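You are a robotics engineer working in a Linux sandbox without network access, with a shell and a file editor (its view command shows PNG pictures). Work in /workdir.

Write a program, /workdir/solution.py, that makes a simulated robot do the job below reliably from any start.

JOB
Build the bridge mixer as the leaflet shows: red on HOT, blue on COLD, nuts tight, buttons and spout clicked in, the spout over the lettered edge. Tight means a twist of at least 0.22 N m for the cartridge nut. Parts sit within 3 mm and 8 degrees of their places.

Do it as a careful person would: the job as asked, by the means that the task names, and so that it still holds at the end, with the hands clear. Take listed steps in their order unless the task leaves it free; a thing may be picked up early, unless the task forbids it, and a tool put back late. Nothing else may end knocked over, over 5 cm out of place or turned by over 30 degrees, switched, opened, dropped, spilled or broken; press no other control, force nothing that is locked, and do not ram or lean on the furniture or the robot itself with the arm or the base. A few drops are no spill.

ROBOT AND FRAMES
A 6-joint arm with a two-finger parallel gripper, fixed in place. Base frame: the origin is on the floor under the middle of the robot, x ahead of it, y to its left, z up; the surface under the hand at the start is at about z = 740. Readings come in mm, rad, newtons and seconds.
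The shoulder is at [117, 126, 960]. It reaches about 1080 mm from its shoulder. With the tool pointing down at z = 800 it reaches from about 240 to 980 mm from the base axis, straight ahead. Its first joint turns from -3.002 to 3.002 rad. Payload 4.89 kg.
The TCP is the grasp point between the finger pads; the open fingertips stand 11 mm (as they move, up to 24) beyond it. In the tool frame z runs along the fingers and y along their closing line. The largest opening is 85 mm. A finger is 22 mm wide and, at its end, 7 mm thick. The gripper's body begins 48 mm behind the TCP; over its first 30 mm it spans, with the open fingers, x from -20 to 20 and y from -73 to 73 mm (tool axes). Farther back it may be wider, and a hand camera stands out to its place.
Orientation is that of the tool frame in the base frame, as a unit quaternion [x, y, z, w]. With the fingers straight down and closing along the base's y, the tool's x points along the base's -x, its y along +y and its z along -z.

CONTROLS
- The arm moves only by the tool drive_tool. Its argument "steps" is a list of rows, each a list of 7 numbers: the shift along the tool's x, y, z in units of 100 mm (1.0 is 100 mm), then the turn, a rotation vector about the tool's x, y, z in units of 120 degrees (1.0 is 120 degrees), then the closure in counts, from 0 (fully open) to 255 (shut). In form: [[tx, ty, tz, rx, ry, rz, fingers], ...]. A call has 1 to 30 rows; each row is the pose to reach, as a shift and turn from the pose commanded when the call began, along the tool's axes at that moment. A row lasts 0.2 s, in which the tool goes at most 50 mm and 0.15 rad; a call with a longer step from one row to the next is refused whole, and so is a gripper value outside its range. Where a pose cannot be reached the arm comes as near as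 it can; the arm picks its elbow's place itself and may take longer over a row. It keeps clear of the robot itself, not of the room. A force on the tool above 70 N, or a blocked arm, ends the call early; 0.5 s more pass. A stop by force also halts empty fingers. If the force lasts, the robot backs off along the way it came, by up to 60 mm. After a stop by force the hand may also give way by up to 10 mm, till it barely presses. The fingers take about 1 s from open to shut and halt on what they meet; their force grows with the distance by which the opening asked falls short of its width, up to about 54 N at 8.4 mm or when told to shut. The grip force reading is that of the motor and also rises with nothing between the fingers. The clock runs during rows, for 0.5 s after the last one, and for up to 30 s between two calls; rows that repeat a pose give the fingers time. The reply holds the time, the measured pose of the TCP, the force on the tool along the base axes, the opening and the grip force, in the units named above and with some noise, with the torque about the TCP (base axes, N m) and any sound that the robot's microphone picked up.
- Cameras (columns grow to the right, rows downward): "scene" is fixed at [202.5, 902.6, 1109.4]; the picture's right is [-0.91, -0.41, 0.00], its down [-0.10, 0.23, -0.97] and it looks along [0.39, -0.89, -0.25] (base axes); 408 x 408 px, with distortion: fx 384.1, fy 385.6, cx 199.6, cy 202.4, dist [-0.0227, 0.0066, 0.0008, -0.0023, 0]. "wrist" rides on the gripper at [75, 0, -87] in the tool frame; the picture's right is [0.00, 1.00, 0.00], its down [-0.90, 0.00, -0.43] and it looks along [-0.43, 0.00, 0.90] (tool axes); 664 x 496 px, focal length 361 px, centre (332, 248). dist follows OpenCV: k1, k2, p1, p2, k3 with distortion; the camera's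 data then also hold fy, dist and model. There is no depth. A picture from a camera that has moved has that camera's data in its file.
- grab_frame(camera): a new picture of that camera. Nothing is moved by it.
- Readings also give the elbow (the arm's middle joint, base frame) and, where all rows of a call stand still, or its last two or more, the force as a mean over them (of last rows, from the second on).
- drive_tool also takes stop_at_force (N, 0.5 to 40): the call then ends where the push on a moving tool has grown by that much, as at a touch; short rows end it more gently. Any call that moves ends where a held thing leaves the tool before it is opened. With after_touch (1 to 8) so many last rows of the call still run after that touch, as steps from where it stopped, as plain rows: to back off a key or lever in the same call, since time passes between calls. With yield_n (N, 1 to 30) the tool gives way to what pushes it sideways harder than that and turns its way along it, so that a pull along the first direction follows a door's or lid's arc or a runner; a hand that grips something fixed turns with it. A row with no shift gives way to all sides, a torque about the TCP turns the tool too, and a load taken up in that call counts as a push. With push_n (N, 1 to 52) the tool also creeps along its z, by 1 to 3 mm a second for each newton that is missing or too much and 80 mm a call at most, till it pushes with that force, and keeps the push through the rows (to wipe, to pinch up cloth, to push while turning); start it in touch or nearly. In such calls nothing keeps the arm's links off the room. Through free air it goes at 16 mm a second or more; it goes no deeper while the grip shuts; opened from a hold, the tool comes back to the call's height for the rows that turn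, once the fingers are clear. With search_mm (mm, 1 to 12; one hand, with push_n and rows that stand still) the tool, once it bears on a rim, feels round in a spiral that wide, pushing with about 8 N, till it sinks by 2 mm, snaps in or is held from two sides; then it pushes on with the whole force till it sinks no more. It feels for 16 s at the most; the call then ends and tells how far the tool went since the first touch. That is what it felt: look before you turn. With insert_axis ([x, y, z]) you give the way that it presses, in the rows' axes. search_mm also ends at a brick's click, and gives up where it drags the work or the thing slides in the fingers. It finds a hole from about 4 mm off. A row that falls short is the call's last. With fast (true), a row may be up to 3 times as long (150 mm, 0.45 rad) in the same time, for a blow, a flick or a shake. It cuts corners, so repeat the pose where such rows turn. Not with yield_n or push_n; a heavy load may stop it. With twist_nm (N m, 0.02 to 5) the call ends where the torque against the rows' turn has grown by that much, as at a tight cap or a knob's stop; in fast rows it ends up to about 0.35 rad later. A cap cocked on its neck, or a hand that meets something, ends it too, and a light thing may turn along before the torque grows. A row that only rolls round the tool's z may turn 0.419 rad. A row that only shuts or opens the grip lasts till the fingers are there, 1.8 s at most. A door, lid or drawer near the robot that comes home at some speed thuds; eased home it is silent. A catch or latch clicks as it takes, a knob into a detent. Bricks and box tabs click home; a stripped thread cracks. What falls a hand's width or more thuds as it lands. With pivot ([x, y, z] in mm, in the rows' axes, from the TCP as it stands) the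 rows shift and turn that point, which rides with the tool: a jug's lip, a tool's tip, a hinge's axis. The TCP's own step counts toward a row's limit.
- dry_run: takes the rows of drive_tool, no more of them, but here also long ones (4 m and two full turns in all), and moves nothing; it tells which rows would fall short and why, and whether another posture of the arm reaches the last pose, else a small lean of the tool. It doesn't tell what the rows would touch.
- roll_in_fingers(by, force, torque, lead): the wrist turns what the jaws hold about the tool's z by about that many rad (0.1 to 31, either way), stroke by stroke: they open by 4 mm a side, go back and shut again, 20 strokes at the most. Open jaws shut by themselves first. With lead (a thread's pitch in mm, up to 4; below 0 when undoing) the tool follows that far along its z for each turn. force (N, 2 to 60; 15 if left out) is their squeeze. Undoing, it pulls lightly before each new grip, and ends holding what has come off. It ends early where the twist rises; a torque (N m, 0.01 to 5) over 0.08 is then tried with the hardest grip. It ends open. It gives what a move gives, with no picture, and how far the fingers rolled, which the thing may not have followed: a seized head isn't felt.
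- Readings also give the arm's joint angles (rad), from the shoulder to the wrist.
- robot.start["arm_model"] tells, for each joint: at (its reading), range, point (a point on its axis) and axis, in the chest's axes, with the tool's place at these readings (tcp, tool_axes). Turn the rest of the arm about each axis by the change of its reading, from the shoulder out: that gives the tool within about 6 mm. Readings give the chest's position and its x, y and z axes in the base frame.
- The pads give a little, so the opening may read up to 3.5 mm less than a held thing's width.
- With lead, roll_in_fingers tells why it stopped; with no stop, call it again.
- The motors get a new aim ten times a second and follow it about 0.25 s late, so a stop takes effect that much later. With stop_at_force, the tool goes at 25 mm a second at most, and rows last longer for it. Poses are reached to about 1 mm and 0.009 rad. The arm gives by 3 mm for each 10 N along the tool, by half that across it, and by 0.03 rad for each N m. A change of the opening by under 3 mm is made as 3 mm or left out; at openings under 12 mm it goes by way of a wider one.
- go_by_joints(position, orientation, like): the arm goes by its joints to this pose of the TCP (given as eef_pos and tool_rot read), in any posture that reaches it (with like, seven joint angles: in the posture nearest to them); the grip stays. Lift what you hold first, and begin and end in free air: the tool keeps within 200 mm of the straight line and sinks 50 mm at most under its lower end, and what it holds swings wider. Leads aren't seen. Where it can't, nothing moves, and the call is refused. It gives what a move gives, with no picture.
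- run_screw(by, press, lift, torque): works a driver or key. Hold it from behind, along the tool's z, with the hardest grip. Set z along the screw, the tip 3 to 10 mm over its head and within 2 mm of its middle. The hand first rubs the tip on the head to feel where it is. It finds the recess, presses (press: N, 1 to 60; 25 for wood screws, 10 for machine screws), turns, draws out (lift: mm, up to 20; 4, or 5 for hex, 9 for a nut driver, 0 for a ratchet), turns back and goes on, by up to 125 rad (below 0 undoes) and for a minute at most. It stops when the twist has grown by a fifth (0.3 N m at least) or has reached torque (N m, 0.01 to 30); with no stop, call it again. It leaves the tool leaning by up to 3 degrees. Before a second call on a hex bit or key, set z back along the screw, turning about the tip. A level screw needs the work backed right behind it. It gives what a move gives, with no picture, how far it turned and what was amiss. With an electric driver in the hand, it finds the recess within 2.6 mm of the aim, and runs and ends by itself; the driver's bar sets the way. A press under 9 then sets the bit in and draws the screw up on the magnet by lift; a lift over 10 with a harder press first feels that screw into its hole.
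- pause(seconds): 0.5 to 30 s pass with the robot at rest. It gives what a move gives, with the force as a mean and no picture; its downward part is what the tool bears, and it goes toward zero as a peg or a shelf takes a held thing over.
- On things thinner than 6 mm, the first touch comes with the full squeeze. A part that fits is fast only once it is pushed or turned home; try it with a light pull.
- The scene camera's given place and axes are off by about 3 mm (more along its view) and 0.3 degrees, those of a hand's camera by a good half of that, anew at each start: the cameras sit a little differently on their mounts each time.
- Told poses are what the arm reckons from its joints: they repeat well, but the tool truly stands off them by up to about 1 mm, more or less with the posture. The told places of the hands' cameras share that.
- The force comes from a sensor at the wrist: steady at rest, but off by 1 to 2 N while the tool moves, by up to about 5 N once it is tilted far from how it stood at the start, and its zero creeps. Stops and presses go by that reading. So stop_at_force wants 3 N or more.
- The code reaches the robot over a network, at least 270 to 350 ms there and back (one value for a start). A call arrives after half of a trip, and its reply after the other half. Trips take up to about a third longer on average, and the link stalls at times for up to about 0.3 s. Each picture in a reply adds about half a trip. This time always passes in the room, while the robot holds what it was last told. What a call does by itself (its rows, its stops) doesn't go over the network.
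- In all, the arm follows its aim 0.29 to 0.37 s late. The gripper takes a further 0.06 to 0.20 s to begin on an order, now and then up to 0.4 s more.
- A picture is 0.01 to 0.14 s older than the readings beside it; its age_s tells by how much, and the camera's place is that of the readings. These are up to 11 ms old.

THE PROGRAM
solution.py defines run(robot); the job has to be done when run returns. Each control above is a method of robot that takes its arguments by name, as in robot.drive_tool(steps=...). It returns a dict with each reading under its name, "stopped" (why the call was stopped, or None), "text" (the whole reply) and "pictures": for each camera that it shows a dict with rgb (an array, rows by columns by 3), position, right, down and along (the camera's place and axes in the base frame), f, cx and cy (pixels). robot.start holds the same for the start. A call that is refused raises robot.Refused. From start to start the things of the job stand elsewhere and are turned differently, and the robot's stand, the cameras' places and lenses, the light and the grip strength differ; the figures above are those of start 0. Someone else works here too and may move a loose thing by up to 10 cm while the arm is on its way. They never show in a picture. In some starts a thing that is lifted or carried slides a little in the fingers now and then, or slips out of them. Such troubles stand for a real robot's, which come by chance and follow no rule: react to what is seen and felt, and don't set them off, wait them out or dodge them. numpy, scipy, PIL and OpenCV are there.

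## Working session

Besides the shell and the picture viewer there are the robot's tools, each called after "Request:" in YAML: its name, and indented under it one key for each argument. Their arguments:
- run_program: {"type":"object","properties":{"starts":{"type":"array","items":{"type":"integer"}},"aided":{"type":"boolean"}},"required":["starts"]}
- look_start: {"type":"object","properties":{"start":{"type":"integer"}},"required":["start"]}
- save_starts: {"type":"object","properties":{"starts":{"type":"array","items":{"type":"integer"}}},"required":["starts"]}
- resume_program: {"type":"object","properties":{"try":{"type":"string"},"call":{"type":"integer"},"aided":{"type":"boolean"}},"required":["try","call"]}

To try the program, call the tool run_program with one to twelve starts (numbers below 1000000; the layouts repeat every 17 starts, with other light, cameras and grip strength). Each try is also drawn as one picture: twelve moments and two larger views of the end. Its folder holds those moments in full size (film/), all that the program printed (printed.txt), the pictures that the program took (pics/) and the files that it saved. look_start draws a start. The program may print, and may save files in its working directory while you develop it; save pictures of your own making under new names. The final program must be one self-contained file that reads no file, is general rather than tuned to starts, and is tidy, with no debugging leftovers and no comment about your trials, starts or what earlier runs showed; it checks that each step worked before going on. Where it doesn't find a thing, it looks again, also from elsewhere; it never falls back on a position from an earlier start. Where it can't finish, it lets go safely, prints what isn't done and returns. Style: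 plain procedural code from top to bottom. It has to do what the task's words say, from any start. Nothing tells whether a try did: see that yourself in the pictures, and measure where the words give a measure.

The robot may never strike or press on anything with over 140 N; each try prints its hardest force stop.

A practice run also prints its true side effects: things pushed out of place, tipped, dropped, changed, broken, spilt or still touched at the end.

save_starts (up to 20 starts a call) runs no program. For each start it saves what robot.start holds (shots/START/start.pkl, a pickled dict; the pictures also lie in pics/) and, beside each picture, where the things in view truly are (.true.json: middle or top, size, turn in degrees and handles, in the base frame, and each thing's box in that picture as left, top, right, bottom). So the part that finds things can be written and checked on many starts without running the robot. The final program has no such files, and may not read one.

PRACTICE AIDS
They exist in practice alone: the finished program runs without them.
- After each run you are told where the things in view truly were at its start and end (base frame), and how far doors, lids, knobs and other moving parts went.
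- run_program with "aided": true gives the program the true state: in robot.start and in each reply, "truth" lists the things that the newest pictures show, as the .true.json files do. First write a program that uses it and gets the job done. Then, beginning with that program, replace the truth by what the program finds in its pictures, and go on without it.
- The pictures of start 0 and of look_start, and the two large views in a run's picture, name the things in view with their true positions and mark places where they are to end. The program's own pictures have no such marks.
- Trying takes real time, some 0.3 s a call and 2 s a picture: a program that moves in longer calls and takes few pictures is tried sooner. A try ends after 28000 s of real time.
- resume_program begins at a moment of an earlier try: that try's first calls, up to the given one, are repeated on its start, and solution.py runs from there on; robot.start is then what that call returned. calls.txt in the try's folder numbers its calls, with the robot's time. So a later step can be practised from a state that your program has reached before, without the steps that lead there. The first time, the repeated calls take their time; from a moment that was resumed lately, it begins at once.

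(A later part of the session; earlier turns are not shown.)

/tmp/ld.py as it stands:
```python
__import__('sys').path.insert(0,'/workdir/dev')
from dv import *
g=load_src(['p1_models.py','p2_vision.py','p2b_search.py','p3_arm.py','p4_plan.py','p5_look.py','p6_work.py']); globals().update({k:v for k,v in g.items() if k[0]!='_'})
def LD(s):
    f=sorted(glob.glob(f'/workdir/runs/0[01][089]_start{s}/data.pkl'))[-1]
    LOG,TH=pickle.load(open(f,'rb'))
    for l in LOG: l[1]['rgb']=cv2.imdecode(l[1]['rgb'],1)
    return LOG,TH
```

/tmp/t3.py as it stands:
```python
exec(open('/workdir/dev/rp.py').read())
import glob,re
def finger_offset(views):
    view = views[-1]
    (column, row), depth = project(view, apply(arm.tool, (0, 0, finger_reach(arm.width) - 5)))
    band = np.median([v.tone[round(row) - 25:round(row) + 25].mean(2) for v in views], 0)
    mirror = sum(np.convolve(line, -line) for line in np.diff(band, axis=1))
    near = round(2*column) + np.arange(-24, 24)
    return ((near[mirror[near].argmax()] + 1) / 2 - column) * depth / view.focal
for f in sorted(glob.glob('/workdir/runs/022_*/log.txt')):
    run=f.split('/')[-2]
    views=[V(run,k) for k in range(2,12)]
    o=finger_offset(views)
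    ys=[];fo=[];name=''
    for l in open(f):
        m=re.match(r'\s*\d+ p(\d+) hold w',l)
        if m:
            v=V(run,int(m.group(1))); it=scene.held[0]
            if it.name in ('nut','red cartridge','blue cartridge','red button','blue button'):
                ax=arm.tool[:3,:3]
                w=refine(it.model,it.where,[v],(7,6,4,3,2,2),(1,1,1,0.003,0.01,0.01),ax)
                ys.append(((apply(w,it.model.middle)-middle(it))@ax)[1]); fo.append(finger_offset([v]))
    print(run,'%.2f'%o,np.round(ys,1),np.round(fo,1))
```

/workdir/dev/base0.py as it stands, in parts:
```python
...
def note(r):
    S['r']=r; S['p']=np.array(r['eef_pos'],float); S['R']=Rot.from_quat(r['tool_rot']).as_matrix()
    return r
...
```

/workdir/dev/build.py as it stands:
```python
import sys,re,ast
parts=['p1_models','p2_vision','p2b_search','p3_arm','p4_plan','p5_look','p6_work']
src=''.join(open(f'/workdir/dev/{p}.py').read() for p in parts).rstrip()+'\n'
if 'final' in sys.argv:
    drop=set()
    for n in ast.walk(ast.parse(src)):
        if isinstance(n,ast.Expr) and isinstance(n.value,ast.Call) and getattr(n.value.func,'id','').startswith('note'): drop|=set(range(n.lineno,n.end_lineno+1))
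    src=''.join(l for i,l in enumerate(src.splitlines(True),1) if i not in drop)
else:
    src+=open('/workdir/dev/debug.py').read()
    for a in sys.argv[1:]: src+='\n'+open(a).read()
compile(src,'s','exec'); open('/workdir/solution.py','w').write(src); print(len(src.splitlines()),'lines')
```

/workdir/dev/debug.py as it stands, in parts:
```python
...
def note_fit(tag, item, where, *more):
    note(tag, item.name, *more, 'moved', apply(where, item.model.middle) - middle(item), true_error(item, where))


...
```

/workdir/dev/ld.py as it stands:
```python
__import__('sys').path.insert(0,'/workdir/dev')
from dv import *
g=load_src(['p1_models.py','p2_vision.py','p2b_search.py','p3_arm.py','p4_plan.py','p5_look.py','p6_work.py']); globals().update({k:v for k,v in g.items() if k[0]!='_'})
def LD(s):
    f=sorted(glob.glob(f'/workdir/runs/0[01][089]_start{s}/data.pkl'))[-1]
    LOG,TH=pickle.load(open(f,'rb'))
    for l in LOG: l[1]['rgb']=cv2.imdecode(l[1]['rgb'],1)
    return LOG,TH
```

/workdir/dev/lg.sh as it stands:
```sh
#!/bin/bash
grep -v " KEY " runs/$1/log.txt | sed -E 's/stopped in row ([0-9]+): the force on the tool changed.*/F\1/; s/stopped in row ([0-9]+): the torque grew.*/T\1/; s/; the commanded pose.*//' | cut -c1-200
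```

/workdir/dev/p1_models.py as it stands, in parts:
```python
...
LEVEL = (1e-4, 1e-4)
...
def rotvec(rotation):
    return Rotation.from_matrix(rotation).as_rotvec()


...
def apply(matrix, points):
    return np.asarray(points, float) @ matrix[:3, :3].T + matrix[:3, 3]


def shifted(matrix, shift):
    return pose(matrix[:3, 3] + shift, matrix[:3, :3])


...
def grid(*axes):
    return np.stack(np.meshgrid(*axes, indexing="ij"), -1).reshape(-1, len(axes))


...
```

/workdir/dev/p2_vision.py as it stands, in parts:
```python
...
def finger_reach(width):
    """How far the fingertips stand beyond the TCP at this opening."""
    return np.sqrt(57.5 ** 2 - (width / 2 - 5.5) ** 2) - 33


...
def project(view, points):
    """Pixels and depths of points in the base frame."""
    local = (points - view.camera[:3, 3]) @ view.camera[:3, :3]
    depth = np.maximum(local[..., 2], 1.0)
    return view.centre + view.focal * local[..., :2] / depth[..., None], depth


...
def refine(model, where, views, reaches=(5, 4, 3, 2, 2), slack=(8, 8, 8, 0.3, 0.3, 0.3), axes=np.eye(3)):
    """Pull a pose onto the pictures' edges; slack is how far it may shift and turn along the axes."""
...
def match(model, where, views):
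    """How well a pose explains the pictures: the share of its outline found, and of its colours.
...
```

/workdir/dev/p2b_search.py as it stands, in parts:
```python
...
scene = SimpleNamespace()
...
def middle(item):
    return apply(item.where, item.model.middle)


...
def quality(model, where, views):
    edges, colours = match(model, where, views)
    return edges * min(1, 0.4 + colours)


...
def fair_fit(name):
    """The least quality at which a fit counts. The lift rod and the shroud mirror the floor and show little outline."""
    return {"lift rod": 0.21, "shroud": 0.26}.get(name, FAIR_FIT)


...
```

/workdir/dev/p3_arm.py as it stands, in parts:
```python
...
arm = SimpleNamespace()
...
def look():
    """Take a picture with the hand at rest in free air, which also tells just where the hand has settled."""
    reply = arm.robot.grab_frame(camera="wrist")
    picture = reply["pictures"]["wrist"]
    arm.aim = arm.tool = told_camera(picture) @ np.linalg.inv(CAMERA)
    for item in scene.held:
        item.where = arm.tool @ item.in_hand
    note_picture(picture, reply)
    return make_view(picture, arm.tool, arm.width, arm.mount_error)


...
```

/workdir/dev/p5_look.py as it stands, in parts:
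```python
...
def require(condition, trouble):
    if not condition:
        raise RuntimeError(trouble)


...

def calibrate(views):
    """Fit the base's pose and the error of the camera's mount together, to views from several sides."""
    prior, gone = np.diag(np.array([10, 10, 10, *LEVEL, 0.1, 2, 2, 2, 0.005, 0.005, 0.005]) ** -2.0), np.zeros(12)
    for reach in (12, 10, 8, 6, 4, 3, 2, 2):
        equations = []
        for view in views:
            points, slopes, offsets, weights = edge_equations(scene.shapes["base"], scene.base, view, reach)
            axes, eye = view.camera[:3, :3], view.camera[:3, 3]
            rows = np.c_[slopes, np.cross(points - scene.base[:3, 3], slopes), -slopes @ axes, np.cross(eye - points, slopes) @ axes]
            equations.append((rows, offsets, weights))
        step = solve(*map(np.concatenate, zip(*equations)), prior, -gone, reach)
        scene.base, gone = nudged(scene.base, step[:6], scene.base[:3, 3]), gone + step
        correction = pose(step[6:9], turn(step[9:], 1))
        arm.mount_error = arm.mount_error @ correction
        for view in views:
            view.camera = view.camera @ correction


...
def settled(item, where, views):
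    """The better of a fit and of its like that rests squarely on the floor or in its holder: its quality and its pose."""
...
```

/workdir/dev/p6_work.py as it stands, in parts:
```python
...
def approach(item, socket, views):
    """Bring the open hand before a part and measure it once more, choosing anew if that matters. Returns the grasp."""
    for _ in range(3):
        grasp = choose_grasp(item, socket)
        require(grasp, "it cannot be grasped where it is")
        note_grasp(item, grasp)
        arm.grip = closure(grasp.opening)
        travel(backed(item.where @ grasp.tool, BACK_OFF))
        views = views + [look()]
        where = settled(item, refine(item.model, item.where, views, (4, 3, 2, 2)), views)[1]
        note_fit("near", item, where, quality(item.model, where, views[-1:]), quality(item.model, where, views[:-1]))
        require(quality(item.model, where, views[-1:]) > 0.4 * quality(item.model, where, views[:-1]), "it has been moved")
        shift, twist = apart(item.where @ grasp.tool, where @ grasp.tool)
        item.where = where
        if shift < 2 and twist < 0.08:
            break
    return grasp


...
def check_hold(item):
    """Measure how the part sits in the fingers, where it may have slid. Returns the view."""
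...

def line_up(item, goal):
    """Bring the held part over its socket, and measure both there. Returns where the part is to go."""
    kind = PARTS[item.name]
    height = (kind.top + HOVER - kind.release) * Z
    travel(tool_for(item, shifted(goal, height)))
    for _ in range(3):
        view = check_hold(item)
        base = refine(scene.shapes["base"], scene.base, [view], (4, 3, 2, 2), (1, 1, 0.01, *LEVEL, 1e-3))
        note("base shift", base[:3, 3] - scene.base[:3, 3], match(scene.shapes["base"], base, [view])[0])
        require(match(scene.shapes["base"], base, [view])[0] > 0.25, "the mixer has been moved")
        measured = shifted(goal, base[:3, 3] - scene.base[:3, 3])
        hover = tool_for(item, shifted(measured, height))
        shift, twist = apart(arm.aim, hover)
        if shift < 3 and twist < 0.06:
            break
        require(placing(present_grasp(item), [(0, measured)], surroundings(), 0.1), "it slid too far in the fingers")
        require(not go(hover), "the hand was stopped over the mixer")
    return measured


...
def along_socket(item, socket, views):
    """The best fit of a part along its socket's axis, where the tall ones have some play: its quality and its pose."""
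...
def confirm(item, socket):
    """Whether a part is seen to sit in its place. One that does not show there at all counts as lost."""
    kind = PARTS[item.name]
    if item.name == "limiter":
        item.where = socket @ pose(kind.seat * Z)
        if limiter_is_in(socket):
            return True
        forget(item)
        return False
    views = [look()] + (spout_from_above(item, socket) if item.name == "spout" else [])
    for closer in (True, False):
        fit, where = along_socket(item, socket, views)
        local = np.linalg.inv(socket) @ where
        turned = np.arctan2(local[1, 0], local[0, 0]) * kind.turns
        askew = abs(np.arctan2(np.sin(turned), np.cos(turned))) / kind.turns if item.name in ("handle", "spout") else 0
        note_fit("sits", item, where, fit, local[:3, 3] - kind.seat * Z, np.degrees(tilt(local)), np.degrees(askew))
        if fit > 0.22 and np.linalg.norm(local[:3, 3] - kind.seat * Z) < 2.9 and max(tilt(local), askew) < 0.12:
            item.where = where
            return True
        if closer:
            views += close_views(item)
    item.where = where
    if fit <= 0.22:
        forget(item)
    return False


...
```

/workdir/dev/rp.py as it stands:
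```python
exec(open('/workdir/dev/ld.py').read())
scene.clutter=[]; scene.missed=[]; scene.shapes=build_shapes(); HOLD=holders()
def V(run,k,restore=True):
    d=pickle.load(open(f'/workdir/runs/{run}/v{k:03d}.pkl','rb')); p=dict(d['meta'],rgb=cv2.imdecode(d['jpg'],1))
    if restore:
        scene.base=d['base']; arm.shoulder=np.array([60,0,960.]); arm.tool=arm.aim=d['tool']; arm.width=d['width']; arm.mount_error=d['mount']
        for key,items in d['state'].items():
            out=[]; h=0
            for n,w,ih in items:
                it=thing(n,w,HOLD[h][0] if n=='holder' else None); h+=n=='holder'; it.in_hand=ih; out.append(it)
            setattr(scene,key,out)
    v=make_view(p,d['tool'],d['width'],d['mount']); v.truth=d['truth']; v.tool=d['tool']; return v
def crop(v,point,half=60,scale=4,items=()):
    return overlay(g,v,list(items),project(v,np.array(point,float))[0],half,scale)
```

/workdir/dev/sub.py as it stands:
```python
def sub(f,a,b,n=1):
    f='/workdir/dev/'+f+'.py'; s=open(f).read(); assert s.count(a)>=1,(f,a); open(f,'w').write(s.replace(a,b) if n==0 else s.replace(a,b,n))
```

```bash
cd /workdir && export OMP_NUM_THREADS=1 OPENBLAS_NUM_THREADS=1; cat > /tmp/t4.py <<'E'
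exec(open('/tmp/t3.py').read().split('for f in sorted')[0])
for run in ('022_start41','022_start54'):
    V(run,11); base,mount=scene.base,arm.mount_error
    views=[V(run,k) for k in range(2,11)]
    print('raw finger',finger_offset(views))
    for v in views: v.camera=v.camera@mount
    scene.base,arm.mount_error=base,mount
    m=scene.shapes['base']
    def show():
        print('mount',arm.mount_error[:3,3].round(2),np.degrees(rotvec(arm.mount_error[:3,:3])).round(2),scene.base[:3,3].round(1),'finger %.2f'%finger_offset(views))
        for v in views:
            w=max((refine(m,shifted(scene.base,s),[v],(6,4,3,2,2),(3,3,0.01,*LEVEL,1e-3)) for s in grid((-3,0,3),(-3,0,3),(0,))),key=lambda w:match(m,w,[v])[0])
            print('  %.2f -> %.2f'%(match(m,scene.base,[v])[0],match(m,w,[v])[0]),(w[:3,3]-scene.base[:3,3]).round(1))
    show()
    if '41' in run:
        calibrate(views); show()
E
python3 /tmp/t4.py
```

```text
raw finger 1.4471755781890245
mount [ 1.32  0.76 -3.61] [-0.09 -0.57 -0.28] [760.6  85.8 752.7] finger 1.75
  0.58 -> 0.64 [-0.2 -0.5  0. ]
  0.50 -> 0.60 [0.6 0.5 0. ]
  0.68 -> 0.74 [-0.3  0.1  0. ]
  0.73 -> 0.74 [ 0.  -0.2 -0. ]
  0.43 -> 0.53 [-0.9  0.6 -0. ]
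  0.57 -> 0.60 [ 0.1 -0.4 -0. ]
  0.70 -> 0.70 [ 0.1 -0.   0. ]
  0.66 -> 0.65 [0.3 0.1 0. ]
  0.70 -> 0.70 [0.  0.1 0. ]
mount [ 1.34  0.77 -3.63] [-0.09 -0.58 -0.28] [760.6  85.8 752.7] finger 1.77
  0.58 -> 0.64 [-0.2 -0.5  0. ]
  0.51 -> 0.59 [0.6 0.5 0. ]
  0.68 -> 0.74 [-0.3  0.1  0. ]
  0.73 -> 0.74 [ 0.  -0.2 -0. ]
  0.42 -> 0.53 [-0.9  0.6 -0. ]
  0.57 -> 0.60 [ 0.1 -0.4 -0. ]
  0.70 -> 0.70 [ 0.1 -0.   0. ]
  0.66 -> 0.65 [0.3 0.1 0. ]
  0.70 -> 0.70 [0.  0.1 0. ]
raw finger 1.4476502969156775
mount [-1.81 -0.27 -2.67] [-0.09  0.01  0.18] [759.8  86.2 752. ] finger -0.40
  0.75 -> 0.75 [ 0.1 -0.  -0. ]
  0.59 -> 0.64 [-0.4  0.4 -0. ]
  0.73 -> 0.73 [0.  0.2 0. ]
  0.76 -> 0.77 [ 0.  -0.1  0. ]
  0.64 -> 0.66 [-0.1 -0.3 -0. ]
  0.76 -> 0.76 [ 0.1  0.1 -0. ]
  0.71 -> 0.72 [-0.  -0.1  0. ]
  0.63 -> 0.66 [ 0.2 -0.   0. ]
  0.69 -> 0.70 [-0.  -0.2  0. ]
```

```bash
cd /workdir && export OMP_NUM_THREADS=1 OPENBLAS_NUM_THREADS=1; cat > /tmp/e4.py <<'E'
exec(open('/workdir/dev/sub.py').read())
sub('p5_look','''def calibrate(views):
    """Fit the base's pose and the error of the camera's mount together, to views from several sides."""
    prior, gone = np.diag(np.array([10, 10, 10, *LEVEL, 0.1, 2, 2, 2, 0.005, 0.005, 0.005]) ** -2.0), np.zeros(12)
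    for reach in (12, 10, 8, 6, 4, 3, 2, 2):
        equations = []
''','''def finger_equation(views):
    """What the fingers tell of the camera's mount: they must show as mirror images about the TCP. In calibrate's form."""
    view, tip = views[-1], apply(arm.tool, (finger_reach(arm.width) - 5) * Z)
    (column, row), depth = project(view, tip)
    band = np.median([other.tone[round(row) - 25:round(row) + 25].mean(2) for other in views], 0)
    symmetry = sum(np.convolve(slope, -slope) for slope in np.diff(band))
    near = round(2 * column) + np.arange(-40, 40)
    slope = X * view.focal / depth
    factors = np.r_[np.zeros(6), -slope, np.cross(slope, apply(np.linalg.inv(view.camera), tip))]
    return factors[None], [(near[symmetry[near].argmax()] + 1) / 2 - column], [1000]


def calibrate(views):
    """Fit the base's pose and the error of the camera's mount together, to views from several sides."""
    prior, gone = np.diag(np.array([10, 10, 10, *LEVEL, 0.1, 2, 2, 2, 0.005, 0.005, 0.005]) ** -2.0), np.zeros(12)
    for reach in (12, 10, 8, 6, 4, 3, 2, 2):
        equations = [finger_equation(views)]
''')
E
python3 /tmp/e4.py; cat > /tmp/t4.py <<'E'
exec(open('/tmp/t3.py').read().split('for f in sorted')[0])
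import sys
for run in sys.argv[1:]:
    V(run,11); base,mount=scene.base,arm.mount_error
    views=[V(run,k) for k in range(2,11)]
    m=scene.shapes['base']
    calibrate(views)
    print(run,'mount',arm.mount_error[:3,3].round(2),np.degrees(rotvec(arm.mount_error[:3,:3])).round(2),scene.base[:3,3].round(1),'finger %.2f'%finger_offset(views),'WAS',mount[:3,3].round(2),np.degrees(rotvec(mount[:3,:3])).round(2),base[:3,3].round(1))
    print('   ',np.round([match(m,scene.base,[v])[0] for v in views],2))
    for v in views: v.camera=v.camera@np.linalg.inv(arm.mount_error)@mount
    print('   ',np.round([match(m,base,[v])[0] for v in views],2))
E
python3 /tmp/t4.py 022_start41 022_start54 022_start47 022_start53
```

```text
022_start41 mount [-1.26  0.72 -3.72] [-0.11 -0.14 -0.14] [760.6  85.8 752.7] finger 0.01 WAS [ 1.32  0.76 -3.61] [-0.09 -0.57 -0.28] [760.6  85.8 752.7]
    [0.68 0.43 0.7  0.59 0.36 0.63 0.55 0.5  0.58]
    [0.58 0.5  0.68 0.73 0.43 0.57 0.7  0.66 0.7 ]
022_start54 mount [-1.22 -0.27 -2.62] [-0.09 -0.09  0.15] [759.8  86.1 752. ] finger -0.01 WAS [-1.81 -0.27 -2.67] [-0.09  0.01  0.18] [759.8  86.2 752. ]
    [0.75 0.56 0.73 0.77 0.65 0.76 0.68 0.63 0.68]
    [0.75 0.59 0.73 0.76 0.64 0.76 0.71 0.63 0.69]
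022_start47 mount [-0.32 -0.23  3.17] [ 0.28 -0.02 -0.07] [710.3  34.4 752.2] finger -0.00 WAS [-0.93 -0.28  3.14] [ 0.27  0.09 -0.04] [710.3  34.4 752.2]
    [0.75 0.63 0.67 0.75 0.66 0.75 0.66 0.57 0.7 ]
    [0.74 0.64 0.67 0.77 0.65 0.75 0.68 0.57 0.69]
022_start53 mount [-0.41 -1.12  0.37] [-0.05 -0.02  0.07] [659.8 134.9 752. ] finger -0.00 WAS [-0.92 -1.08  0.35] [-0.04  0.07  0.1 ] [659.8 134.9 752. ]
    [0.72 0.63 0.73 0.75 0.61 0.74 0.65 0.53 0.68]
    [0.72 0.64 0.72 0.76 0.62 0.74 0.68 0.53 0.67]
```

```bash
cd /workdir && export OMP_NUM_THREADS=1 OPENBLAS_NUM_THREADS=1; python3 - <<'E'
import re,glob,numpy as np
R=[]
for f in sorted(glob.glob('/workdir/runs/02[02]_*/log.txt')):
    for l in open(f):
        m=re.search(r'sits ([a-z ]+) ([\d.-]+) \((.*?)\) ([\d.]+) ([\d.]+)',l)
        if m:
            d=np.array(m.group(3).split(),float); R.append((np.linalg.norm(d),float(m.group(2)),float(m.group(4)),float(m.group(5)),f[14:25]+l.rstrip()[:140]))
print(len(R))
for k,s in ((0,-1),(1,1),(2,-1),(3,-1)):
    print('--',k)
    for r in sorted(R,key=lambda r:s*r[k])[:9 if k<2 else 4]: print(r[-1])
E
for s in 35 46 47 48 49 50 51 52 53 54 55; do echo "== $s" $(bash dev/lg.sh 022_start$s | awk '/done lift rod/{f=1} f' | grep -E "lowered|askew|pressed|snap|TROUBLE|searched" | sed -E 's/^ *[0-9]+ p[0-9]+ //' | tr '\n' ';'); done
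```

```text
299
-- 0
020_start41 277 p58 sits blue cartridge 0.45 (0.0 0.1 4.0) 0.11 0.00 moved (-0.9 1.8 4.2) ERR(-0.5 0.8 4.6) tilt 0/0 yaw+0
020_start41 773 p123 sits red button 0.55 (-0.2 0.6 -2.1) 0.08 0.00 moved (1.3 -0.2 -2.1) ERR(1.5 0.2 -1.6) tilt 0/0
022_start51 491 p59 sits shroud 0.55 (-0.5 -1.1 1.7) 0.31 0.00 moved (-0.3 -0.2 1.7) ERR(0.1 -0.5 1.6) tilt 0/0
020_start41 142 p29 sits red cartridge 0.52 (-0.2 -0.3 2.0) 0.33 0.00 moved (0.4 0.5 -0.2) ERR(1.7 0.5 2.6) tilt 0/0 yaw+0
022_start48 892 p119 sits spout 0.50 (-0.3 -0.1 -2.0) 0.34 0.04 moved (-0.4 0.0 -1.8) ERR(0.4 -0.1 -3.6) tilt 0/0
020_start40 144 p28 sits red cartridge 0.57 (-0.3 -0.0 2.0) 0.42 0.00 moved (-1.1 -0.5 2.0) ERR(-1.0 0.4 2.0) tilt 0/0 yaw+0
022_start47 265 p49 sits blue cartridge 0.51 (0.3 0.0 2.0) 0.30 0.00 moved (-0.4 0.2 1.9) ERR(0.3 -0.5 2.2) tilt 0/0 yaw+1
020_start42 143 p28 sits red cartridge 0.47 (0.1 -0.2 2.0) 0.12 0.00 moved (-0.1 0.3 2.1) ERR(0.1 0.2 1.8) tilt 0/0 yaw-1
020_start41 819 p128 sits blue button 0.53 (-0.0 0.2 2.0) 0.10 0.00 moved (-1.1 -0.2 2.0) ERR(-0.6 -0.1 2.5) tilt 0/0
-- 1
022_start35 795 p103 sits lift rod 0.32 (0.2 -0.0 -0.0) 0.26 0.00 moved (-0.3 0.3 0.3) ERR(-0.5 0.0 -0.5) tilt 0/0
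020_start41 284 p60 sits blue cartridge 0.34 (0.5 0.3 0.1) 0.38 0.00 moved (-0.2 1.8 0.3) ERR(0.2 0.9 0.6) tilt 0/0 yaw+0
022_start53 945 p125 sits lift rod 0.34 (0.0 0.2 -0.1) 0.86 0.00 moved (0.2 0.3 -0.2) ERR(0.0 0.4 0.1) tilt 0/0
022_start41 152 p30 sits red cartridge 0.35 (0.6 0.0 1.9) 0.27 0.00 moved (0.3 0.8 -0.0) ERR(1.3 0.9 2.6) tilt 0/0 yaw-11
020_start43 786 p106 sits spout 0.38 (-0.1 -0.4 -0.1) 0.19 1.56 moved (-0.1 1.2 -0.0) ERR(-1.4 -9.5 -1.9) tilt 0/0
020_start45 736 p96 sits lift rod 0.39 (-0.2 -0.3 -0.1) 0.52 0.00 moved (0.0 0.3 -0.4) ERR(0.2 -0.4 -0.1) tilt 0/0
020_start39 224 p38 sits blue cartridge 0.40 (-0.0 0.1 1.9) 0.16 0.00 moved (-0.1 -0.3 1.8) ERR(0.3 -0.1 2.0) tilt 0/0 yaw+0
020_start39 575 p76 sits shroud 0.40 (-0.4 -0.5 -0.1) 0.12 0.00 moved (0.6 -0.3 -0.1) ERR(0.0 -0.7 0.0) tilt 0/0
022_start49 189 p35 sits blue cartridge 0.41 (-0.1 -0.3 -0.0) 0.14 0.00 moved (-0.2 -0.1 -0.2) ERR(-0.3 0.1 0.3) tilt 0/0 yaw+0
-- 2
020_start40 716 p93 sits lift rod 0.45 (-0.3 0.4 0.1) 2.19 0.00 moved (0.6 -0.9 -0.3) ERR(0.4 0.7 -0.8) tilt 2/2
022_start49 751 p98 sits lift rod 0.42 (-0.2 0.5 0.0) 2.15 0.00 moved (0.6 -1.1 0.3) ERR(0.1 0.2 -0.5) tilt 2/2
020_start391203 p157 sits spout 0.50 (1.5 -0.0 0.8) 1.07 1.66 moved (1.0 -0.7 0.1) ERR(1.3 -0.4 -1.3) tilt 1/0
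022_start35 861 p110 sits spout 0.51 (1.5 -0.1 0.7) 0.97 0.12 moved (-0.0 0.1 0.0) ERR(0.7 0.1 -2.1) tilt 0/0
-- 3
020_start40 807 p103 sits spout 0.53 (0.1 -0.5 -0.2) 0.46 1.88 moved (-0.7 0.1 2.0) ERR(0.2 -0.4 -2.0) tilt 0/0
022_start531018 p132 sits spout 0.48 (0.2 -0.1 0.1) 0.10 1.80 moved (-0.8 0.0 0.0) ERR(-0.3 -0.4 -1.5) tilt 0/0
020_start37 803 p101 sits spout 0.60 (0.2 -1.2 -0.1) 0.13 1.78 moved (-0.2 -0.4 0.6) ERR(-0.2 0.0 -1.7) tilt 0/0
020_start391203 p157 sits spout 0.50 (1.5 -0.0 0.8) 1.07 1.66 moved (1.0 -0.7 0.1) ERR(1.3 -0.4 -1.3) tilt 1/0
== 35 lowered -0.27 (0.1 -0.4) (0.7 -0.1 -0.9) F1;askew 0.86;TEXT ['heard: snap'];pressed (1.1 -0.3 1.0) (-3.6 2.8 25.6) True;
== 46 lowered -0.73 (0.4 0.9) (-0.5 2.3 0.1) F1;askew 0.63;pressed (-0.4 0.4 2.1) (-5.7 -0.7 24.7) False;TEXT ['heard: snap'];pressed (-0.9 0.5 1.1) (-11.0 -0.7 50.4) True;
== 47 lowered -1.13 (0.4 0.8) (0.4 1.0 1.1) F1;askew 0.46;pressed (0.6 -0.6 1.5) (-2.6 2.8 24.2) False;TEXT ['heard: snap'];pressed (0.4 -0.1 0.4) (-8.0 2.9 51.0) True;
== 48 lowered -0.84 (-0.2 0.2) (-2.0 0.0 3.8) F1;askew 0.22;pressed (1.1 -0.0 2.1) (0.8 -1.1 25.1) False;TEXT ['heard: snap'];pressed (1.2 0.1 1.0) (-6.6 1.3 50.4) True;
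== 49 lowered -1.37 (-0.6 1.3) (1.4 -0.1 2.7) F1;askew -0.11;pressed (1.2 -0.5 1.3) (-1.0 2.5 24.4) False;TEXT ['heard: snap'];pressed (1.4 -0.1 0.3) (-7.2 2.5 48.7) True;
== 50 lowered -0.88 (-0.2 0.1) (-2.1 1.1 -1.3) F1;askew 0.20;pressed (0.2 0.1 1.9) (0.0 0.8 25.2) False;TEXT ['heard: snap'];pressed (0.6 0.1 0.7) (-6.0 0.9 49.9) True;
== 51 lowered -0.93 (-0.6 -0.1) (0.1 3.2 -3.4) F1;askew 0.07;TEXT ['heard: snap'];pressed (1.2 0.3 0.7) (-3.5 1.2 23.6) True;
== 52 lowered 0.62 (1.5 0.1) (0.2 0.1 -0.3) F1;askew 0.08;TEXT ['heard: snap'];pressed (1.1 -0.4 0.2) (-2.9 2.8 25.6) True;
== 53 lowered -0.60 (-0.4 0.5) (0.0 1.2 1.3) F1;askew 0.89;pressed (0.6 -0.3 1.7) (-2.4 2.9 26.1) False;TEXT ['heard: snap'];pressed (0.2 -0.1 0.8) (-10.3 1.3 50.1) True;
== 54 lowered -0.69 (-0.1 0.1) (1.9 -0.1 -2.6) F1;askew 0.27;TEXT ['heard: snap'];pressed (0.5 0.1 0.9) (-1.1 0.2 24.9) True;
== 55 lowered -0.35 (0.1 1.3) (-1.9 1.5 -0.2) F1;askew 0.93;TEXT ['heard: snap'];pressed (1.1 0.2 0.8) (-2.9 4.3 24.9) True;
```

```bash
cd /workdir && export OMP_NUM_THREADS=1 OPENBLAS_NUM_THREADS=1; cat > /tmp/e5.py <<'E'
exec(open('/workdir/dev/sub.py').read())
sub('p6_work','''        views = views + [look()]
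        where = settled(item, refine(item.model, item.where, views, (4, 3, 2, 2)), views)[1]
        note_fit("near", item, where, quality(item.model, where, views[-1:]), quality(item.model, where, views[:-1]))
        require(quality(item.model, where, views[-1:]) > 0.4 * quality(item.model, where, views[:-1]), "it has been moved")
''','''        near = [look()]
        fit, where = settled(item, refine(item.model, item.where, views + near, (4, 3, 2, 2)), views + near)
        by_hand = refine(item.model, where, near, (8, 6, 4, 3, 2), (1, 1, 0.01, *LEVEL, 1e-4), arm.tool[:3, :3])
        note("by hand", by_hand[:3, 3] - where[:3, 3], quality(item.model, where, near), quality(item.model, by_hand, near))
        where = max(where, by_hand, key=lambda guess: quality(item.model, guess, near))
        note_fit("near", item, where, quality(item.model, where, near), fit)
        if quality(item.model, where, near) < 0.6 * fair_fit(item.name):
            scene.missed.append(item.where @ grasp.tool)
            raise RuntimeError("it has been moved")
''')
sub('p6_work','''        fit, where = settled(item, refine(item.model, item.where, views + near, (4, 3, 2, 2)), views + near)
''','''        where = settled(item, refine(item.model, item.where, views + near, (4, 3, 2, 2)), views + near)[1]
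''')
sub('p6_work','quality(item.model, where, near), fit)','quality(item.model, where, near), quality(item.model, item.where, views))')
sub('p6_work','''def line_up(item, goal):''','''def base_shift(views):
    """How far the base seems shifted in these views, as the arm is never just where it reckons; None if it does not show."""
    model = scene.shapes["base"]
    fits = [refine(model, scene.base, views, reaches, (1, 1, 0.01, *LEVEL, 1e-3)) for reaches in ((4, 3, 2, 2), (9, 7, 5, 3, 2))]
    base = max(fits, key=lambda where: match(model, where, views)[0])
    note("base shift", base[:3, 3] - scene.base[:3, 3], match(model, base, views)[0])
    return base[:3, 3] - scene.base[:3, 3] if match(model, base, views)[0] > 0.25 else None


def line_up(item, goal):''')
sub('p6_work','''        view = check_hold(item)
        base = refine(scene.shapes["base"], scene.base, [view], (4, 3, 2, 2), (1, 1, 0.01, *LEVEL, 1e-3))
        note("base shift", base[:3, 3] - scene.base[:3, 3], match(scene.shapes["base"], base, [view])[0])
        require(match(scene.shapes["base"], base, [view])[0] > 0.25, "the mixer has been moved")
        measured = shifted(goal, base[:3, 3] - scene.base[:3, 3])
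''','''        offset = base_shift([check_hold(item)])
        require(offset is not None, "the mixer has been moved")
        measured = shifted(goal, offset)
''')
sub('p6_work','''        fit, where = along_socket(item, socket, views)
        local = np.linalg.inv(socket) @ where
''','''        offset = base_shift(views)
        seen = socket if offset is None else shifted(socket, offset)
        fit, where = along_socket(item, seen, views)
        local = np.linalg.inv(seen) @ where
''')
sub('p6_work','''            item.where = where
            return True
''','''            item.where = socket @ local
            return True
''')
sub('p3_arm','''    reply = arm.robot.grab_frame(camera="wrist")
    picture = reply["pictures"]["wrist"]
''','''    reply = arm.robot.grab_frame(camera="wrist")
    picture = reply["pictures"]["wrist"]
''')
E
python3 /tmp/e5.py; cat > /tmp/t5.py <<'E'
exec(open('/workdir/dev/rp.py').read())
import re,glob
for run,ks in (('022_start35',[81,106]),('022_start47',[81]),('022_start48',[38]),('022_start41',[43,47])):
  for k in ks:
    vs=[V(run,j) for j in (k-2,k-1,k)]; near=vs[-1:]
    item=min(scene.loose,key=lambda i:np.linalg.norm(middle(i)-apply(arm.tool,55*Z)))
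    where = settled(item, refine(item.model, item.where, vs, (4, 3, 2, 2)), vs)[1]
    by_hand = refine(item.model, where, near, (8, 6, 4, 3, 2), (1, 1, 0.01, *LEVEL, 1e-4), arm.tool[:3, :3])
    print(run,k,item.name,(by_hand[:3, 3] - where[:3, 3]).round(1), quality(item.model, where, near), quality(item.model, by_hand, near))
for f in sorted(glob.glob('/workdir/runs/0[12][60]_*/log.txt')):
    run=f.split('/')[-2]
    for l in open(f):
        m=re.match(r'\s*\d+ p(\d+) TROUBLE it has been moved',l)
        if m:
            k=int(m.group(1)); vs=[V(run,j) for j in (k-2,k-1,k)]; near=vs[-1:]
            item=min(scene.loose,key=lambda i:np.linalg.norm(middle(i)-apply(arm.tool,55*Z)))
            where = settled(item, refine(item.model, item.where, vs, (4, 3, 2, 2)), vs)[1]
            by_hand = refine(item.model, where, near, (8, 6, 4, 3, 2), (1, 1, 0.01, *LEVEL, 1e-4), arm.tool[:3, :3])
            print(run,k,item.name,(by_hand[:3, 3] - where[:3, 3]).round(1), '%.2f %.2f'%(quality(item.model, where, near), quality(item.model, by_hand, near)))
E
python3 /tmp/t5.py; for s in 49 53; do bash dev/lg.sh 022_start$s | grep -B6 -A8 "grasp missed" | cut -c1-150; done
```

```text
022_start35 81 limiter [ 0.8  0.6 -0. ] 0.019142928461786286 0.014413669659661153
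022_start35 106 spout [ 0.1  0.6 -0. ] 0.2745428252517393 0.2754532418657331
022_start47 81 handle [1.6 1.3 0. ] 0.03640676754325385 0.051835916341224905
022_start48 38 nut [-1.1 -0.6 -0.6] 0.010235006176473986 0.00518616966190207
022_start41 43 nut [ 1.  -1.4 -1. ] 0.1274711507909374 0.6362479685303958
022_start41 47 nut [ 1.  -1.3 -0.9] 0.1253310846140895 0.6405368559030202
016_start18 54 shroud [-0.9  0.1 -0. ] 0.02 0.02
016_start25 46 shroud [ 0.1  0.2 -0. ] 0.02 0.02
016_start33 36 nut [ 1.9  0.3 -0. ] 0.02 0.02
020_start35 159 lift rod [-0.  -0.5 -0.3] 0.14 0.16
020_start39 88 handle [0.1 0.2 0. ] 0.04 0.04
020_start41 75 shroud [-1.3 -0.2  0. ] 0.04 0.05
020_start41 102 handle [ 1.4 -0.4  0. ] 0.15 0.51
020_start41 150 lift rod [0.8 0.3 0.3] 0.10 0.10
020_start41 155 lift rod [0. 0. 0.] 0.00 0.00
020_start41 161 lift rod [0.6 0.8 0.2] 0.04 0.09
 288 p42 inspect nut 0.64 0.62 0.64 moved (-0.5 -0.2 -0.4) ERR(-0.3 -0.7 -0.9) tilt 37/36
 288 p42 grasp direct w34 p7 l30 o16 (614.7 -262.7 756.1)
 293 p43 near nut 0.52 0.62 moved (0.1 0.2 0.3) ERR(-0.2 -0.5 -0.6) tilt 37/36
 296 p43 in (0.0 -0.1 0.0) None
 298 p43 width 0.00 34
 315 p47 stock missing [] real 859
 315 p47 TROUBLE the grasp missed
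 320 p48 follow 0.62 0.63 (0.1 -0.0 -0.0) 2
 327 p50 inspect nut 0.69 0.69 0.69 moved (-1.0 0.3 1.0) ERR(-0.6 0.2 0.3) tilt 0/0
 327 p50 grasp direct w34 p0 l0 o16 (653.4 -313.8 748.3)
 332 p51 near nut 0.62 0.60 moved (-0.1 0.0 -0.0) ERR(-0.7 0.2 0.3) tilt 0/0
 336 p51 in (-0.1 0.3 -0.2) None
 338 p51 width 34.00 34
 340 p51 lifted (-0.4 0.2 -1.0) 34.00 None
 344 p52 hold w34.0 q0.43 ERR(-0.5 -0.1 0.3) tilt 0/0 firm (-0.1 -0.1 -0.1)(-0.0 -0.5 -0.0) q0.52 slid (-0.4 -0.1 0.0)(-0.0 -1.9 -0.0) q0.48 
 713 p94 inspect red button 0.74 0.75 0.75 moved (-0.2 -0.2 0.5) ERR(-0.2 -0.3 0.4) tilt 0/0
 713 p94 grasp direct w21 p0 l0 o16 (800.8 -21.3 758.4)
 719 p95 near red button 0.64 0.73 moved (-0.1 -0.0 0.0) ERR(-0.3 -0.3 0.4) tilt 0/0
 722 p95 in (-0.3 -0.6 0.4) None
 724 p95 width 0.00 21.00
 740 p99 stock missing [] real 1512
 740 p99 TROUBLE the grasp missed
 745 p100 follow 0.67 0.68 (0.2 -0.2 0.0) 2
 752 p102 inspect red button 0.76 0.76 0.76 moved (-0.5 -0.0 1.1) ERR(-0.9 -0.5 0.4) tilt 0/0
 752 p102 grasp direct w21 p0 l0 o16 (754.1 -46.5 758.4)
 758 p103 near red button 0.64 0.72 moved (0.1 -0.0 0.0) ERR(-0.8 -0.5 0.4) tilt 0/0
 762 p103 in (-0.1 0.2 -0.2) None
 764 p103 width 20.50 21.00
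 766 p103 lifted (0.2 0.4 -0.4) 20.50 None
 770 p104 hold w20.5 q0.34 ERR(-0.4 -0.9 0.2) tilt 0/0 firm (-0.1 -0.0 -0.1)(-0.0 0.0 0.0) q0.43 slid (-0.3 -0.0 -0.0)(-0.0 0.0 0.0) q0.43 
```

```bash
cd /workdir && export OMP_NUM_THREADS=1 OPENBLAS_NUM_THREADS=1; mkdir -p bak/c023 && cp dev/p*.py bak/c023/; python3 dev/build.py
```

```text
1904 lines
```

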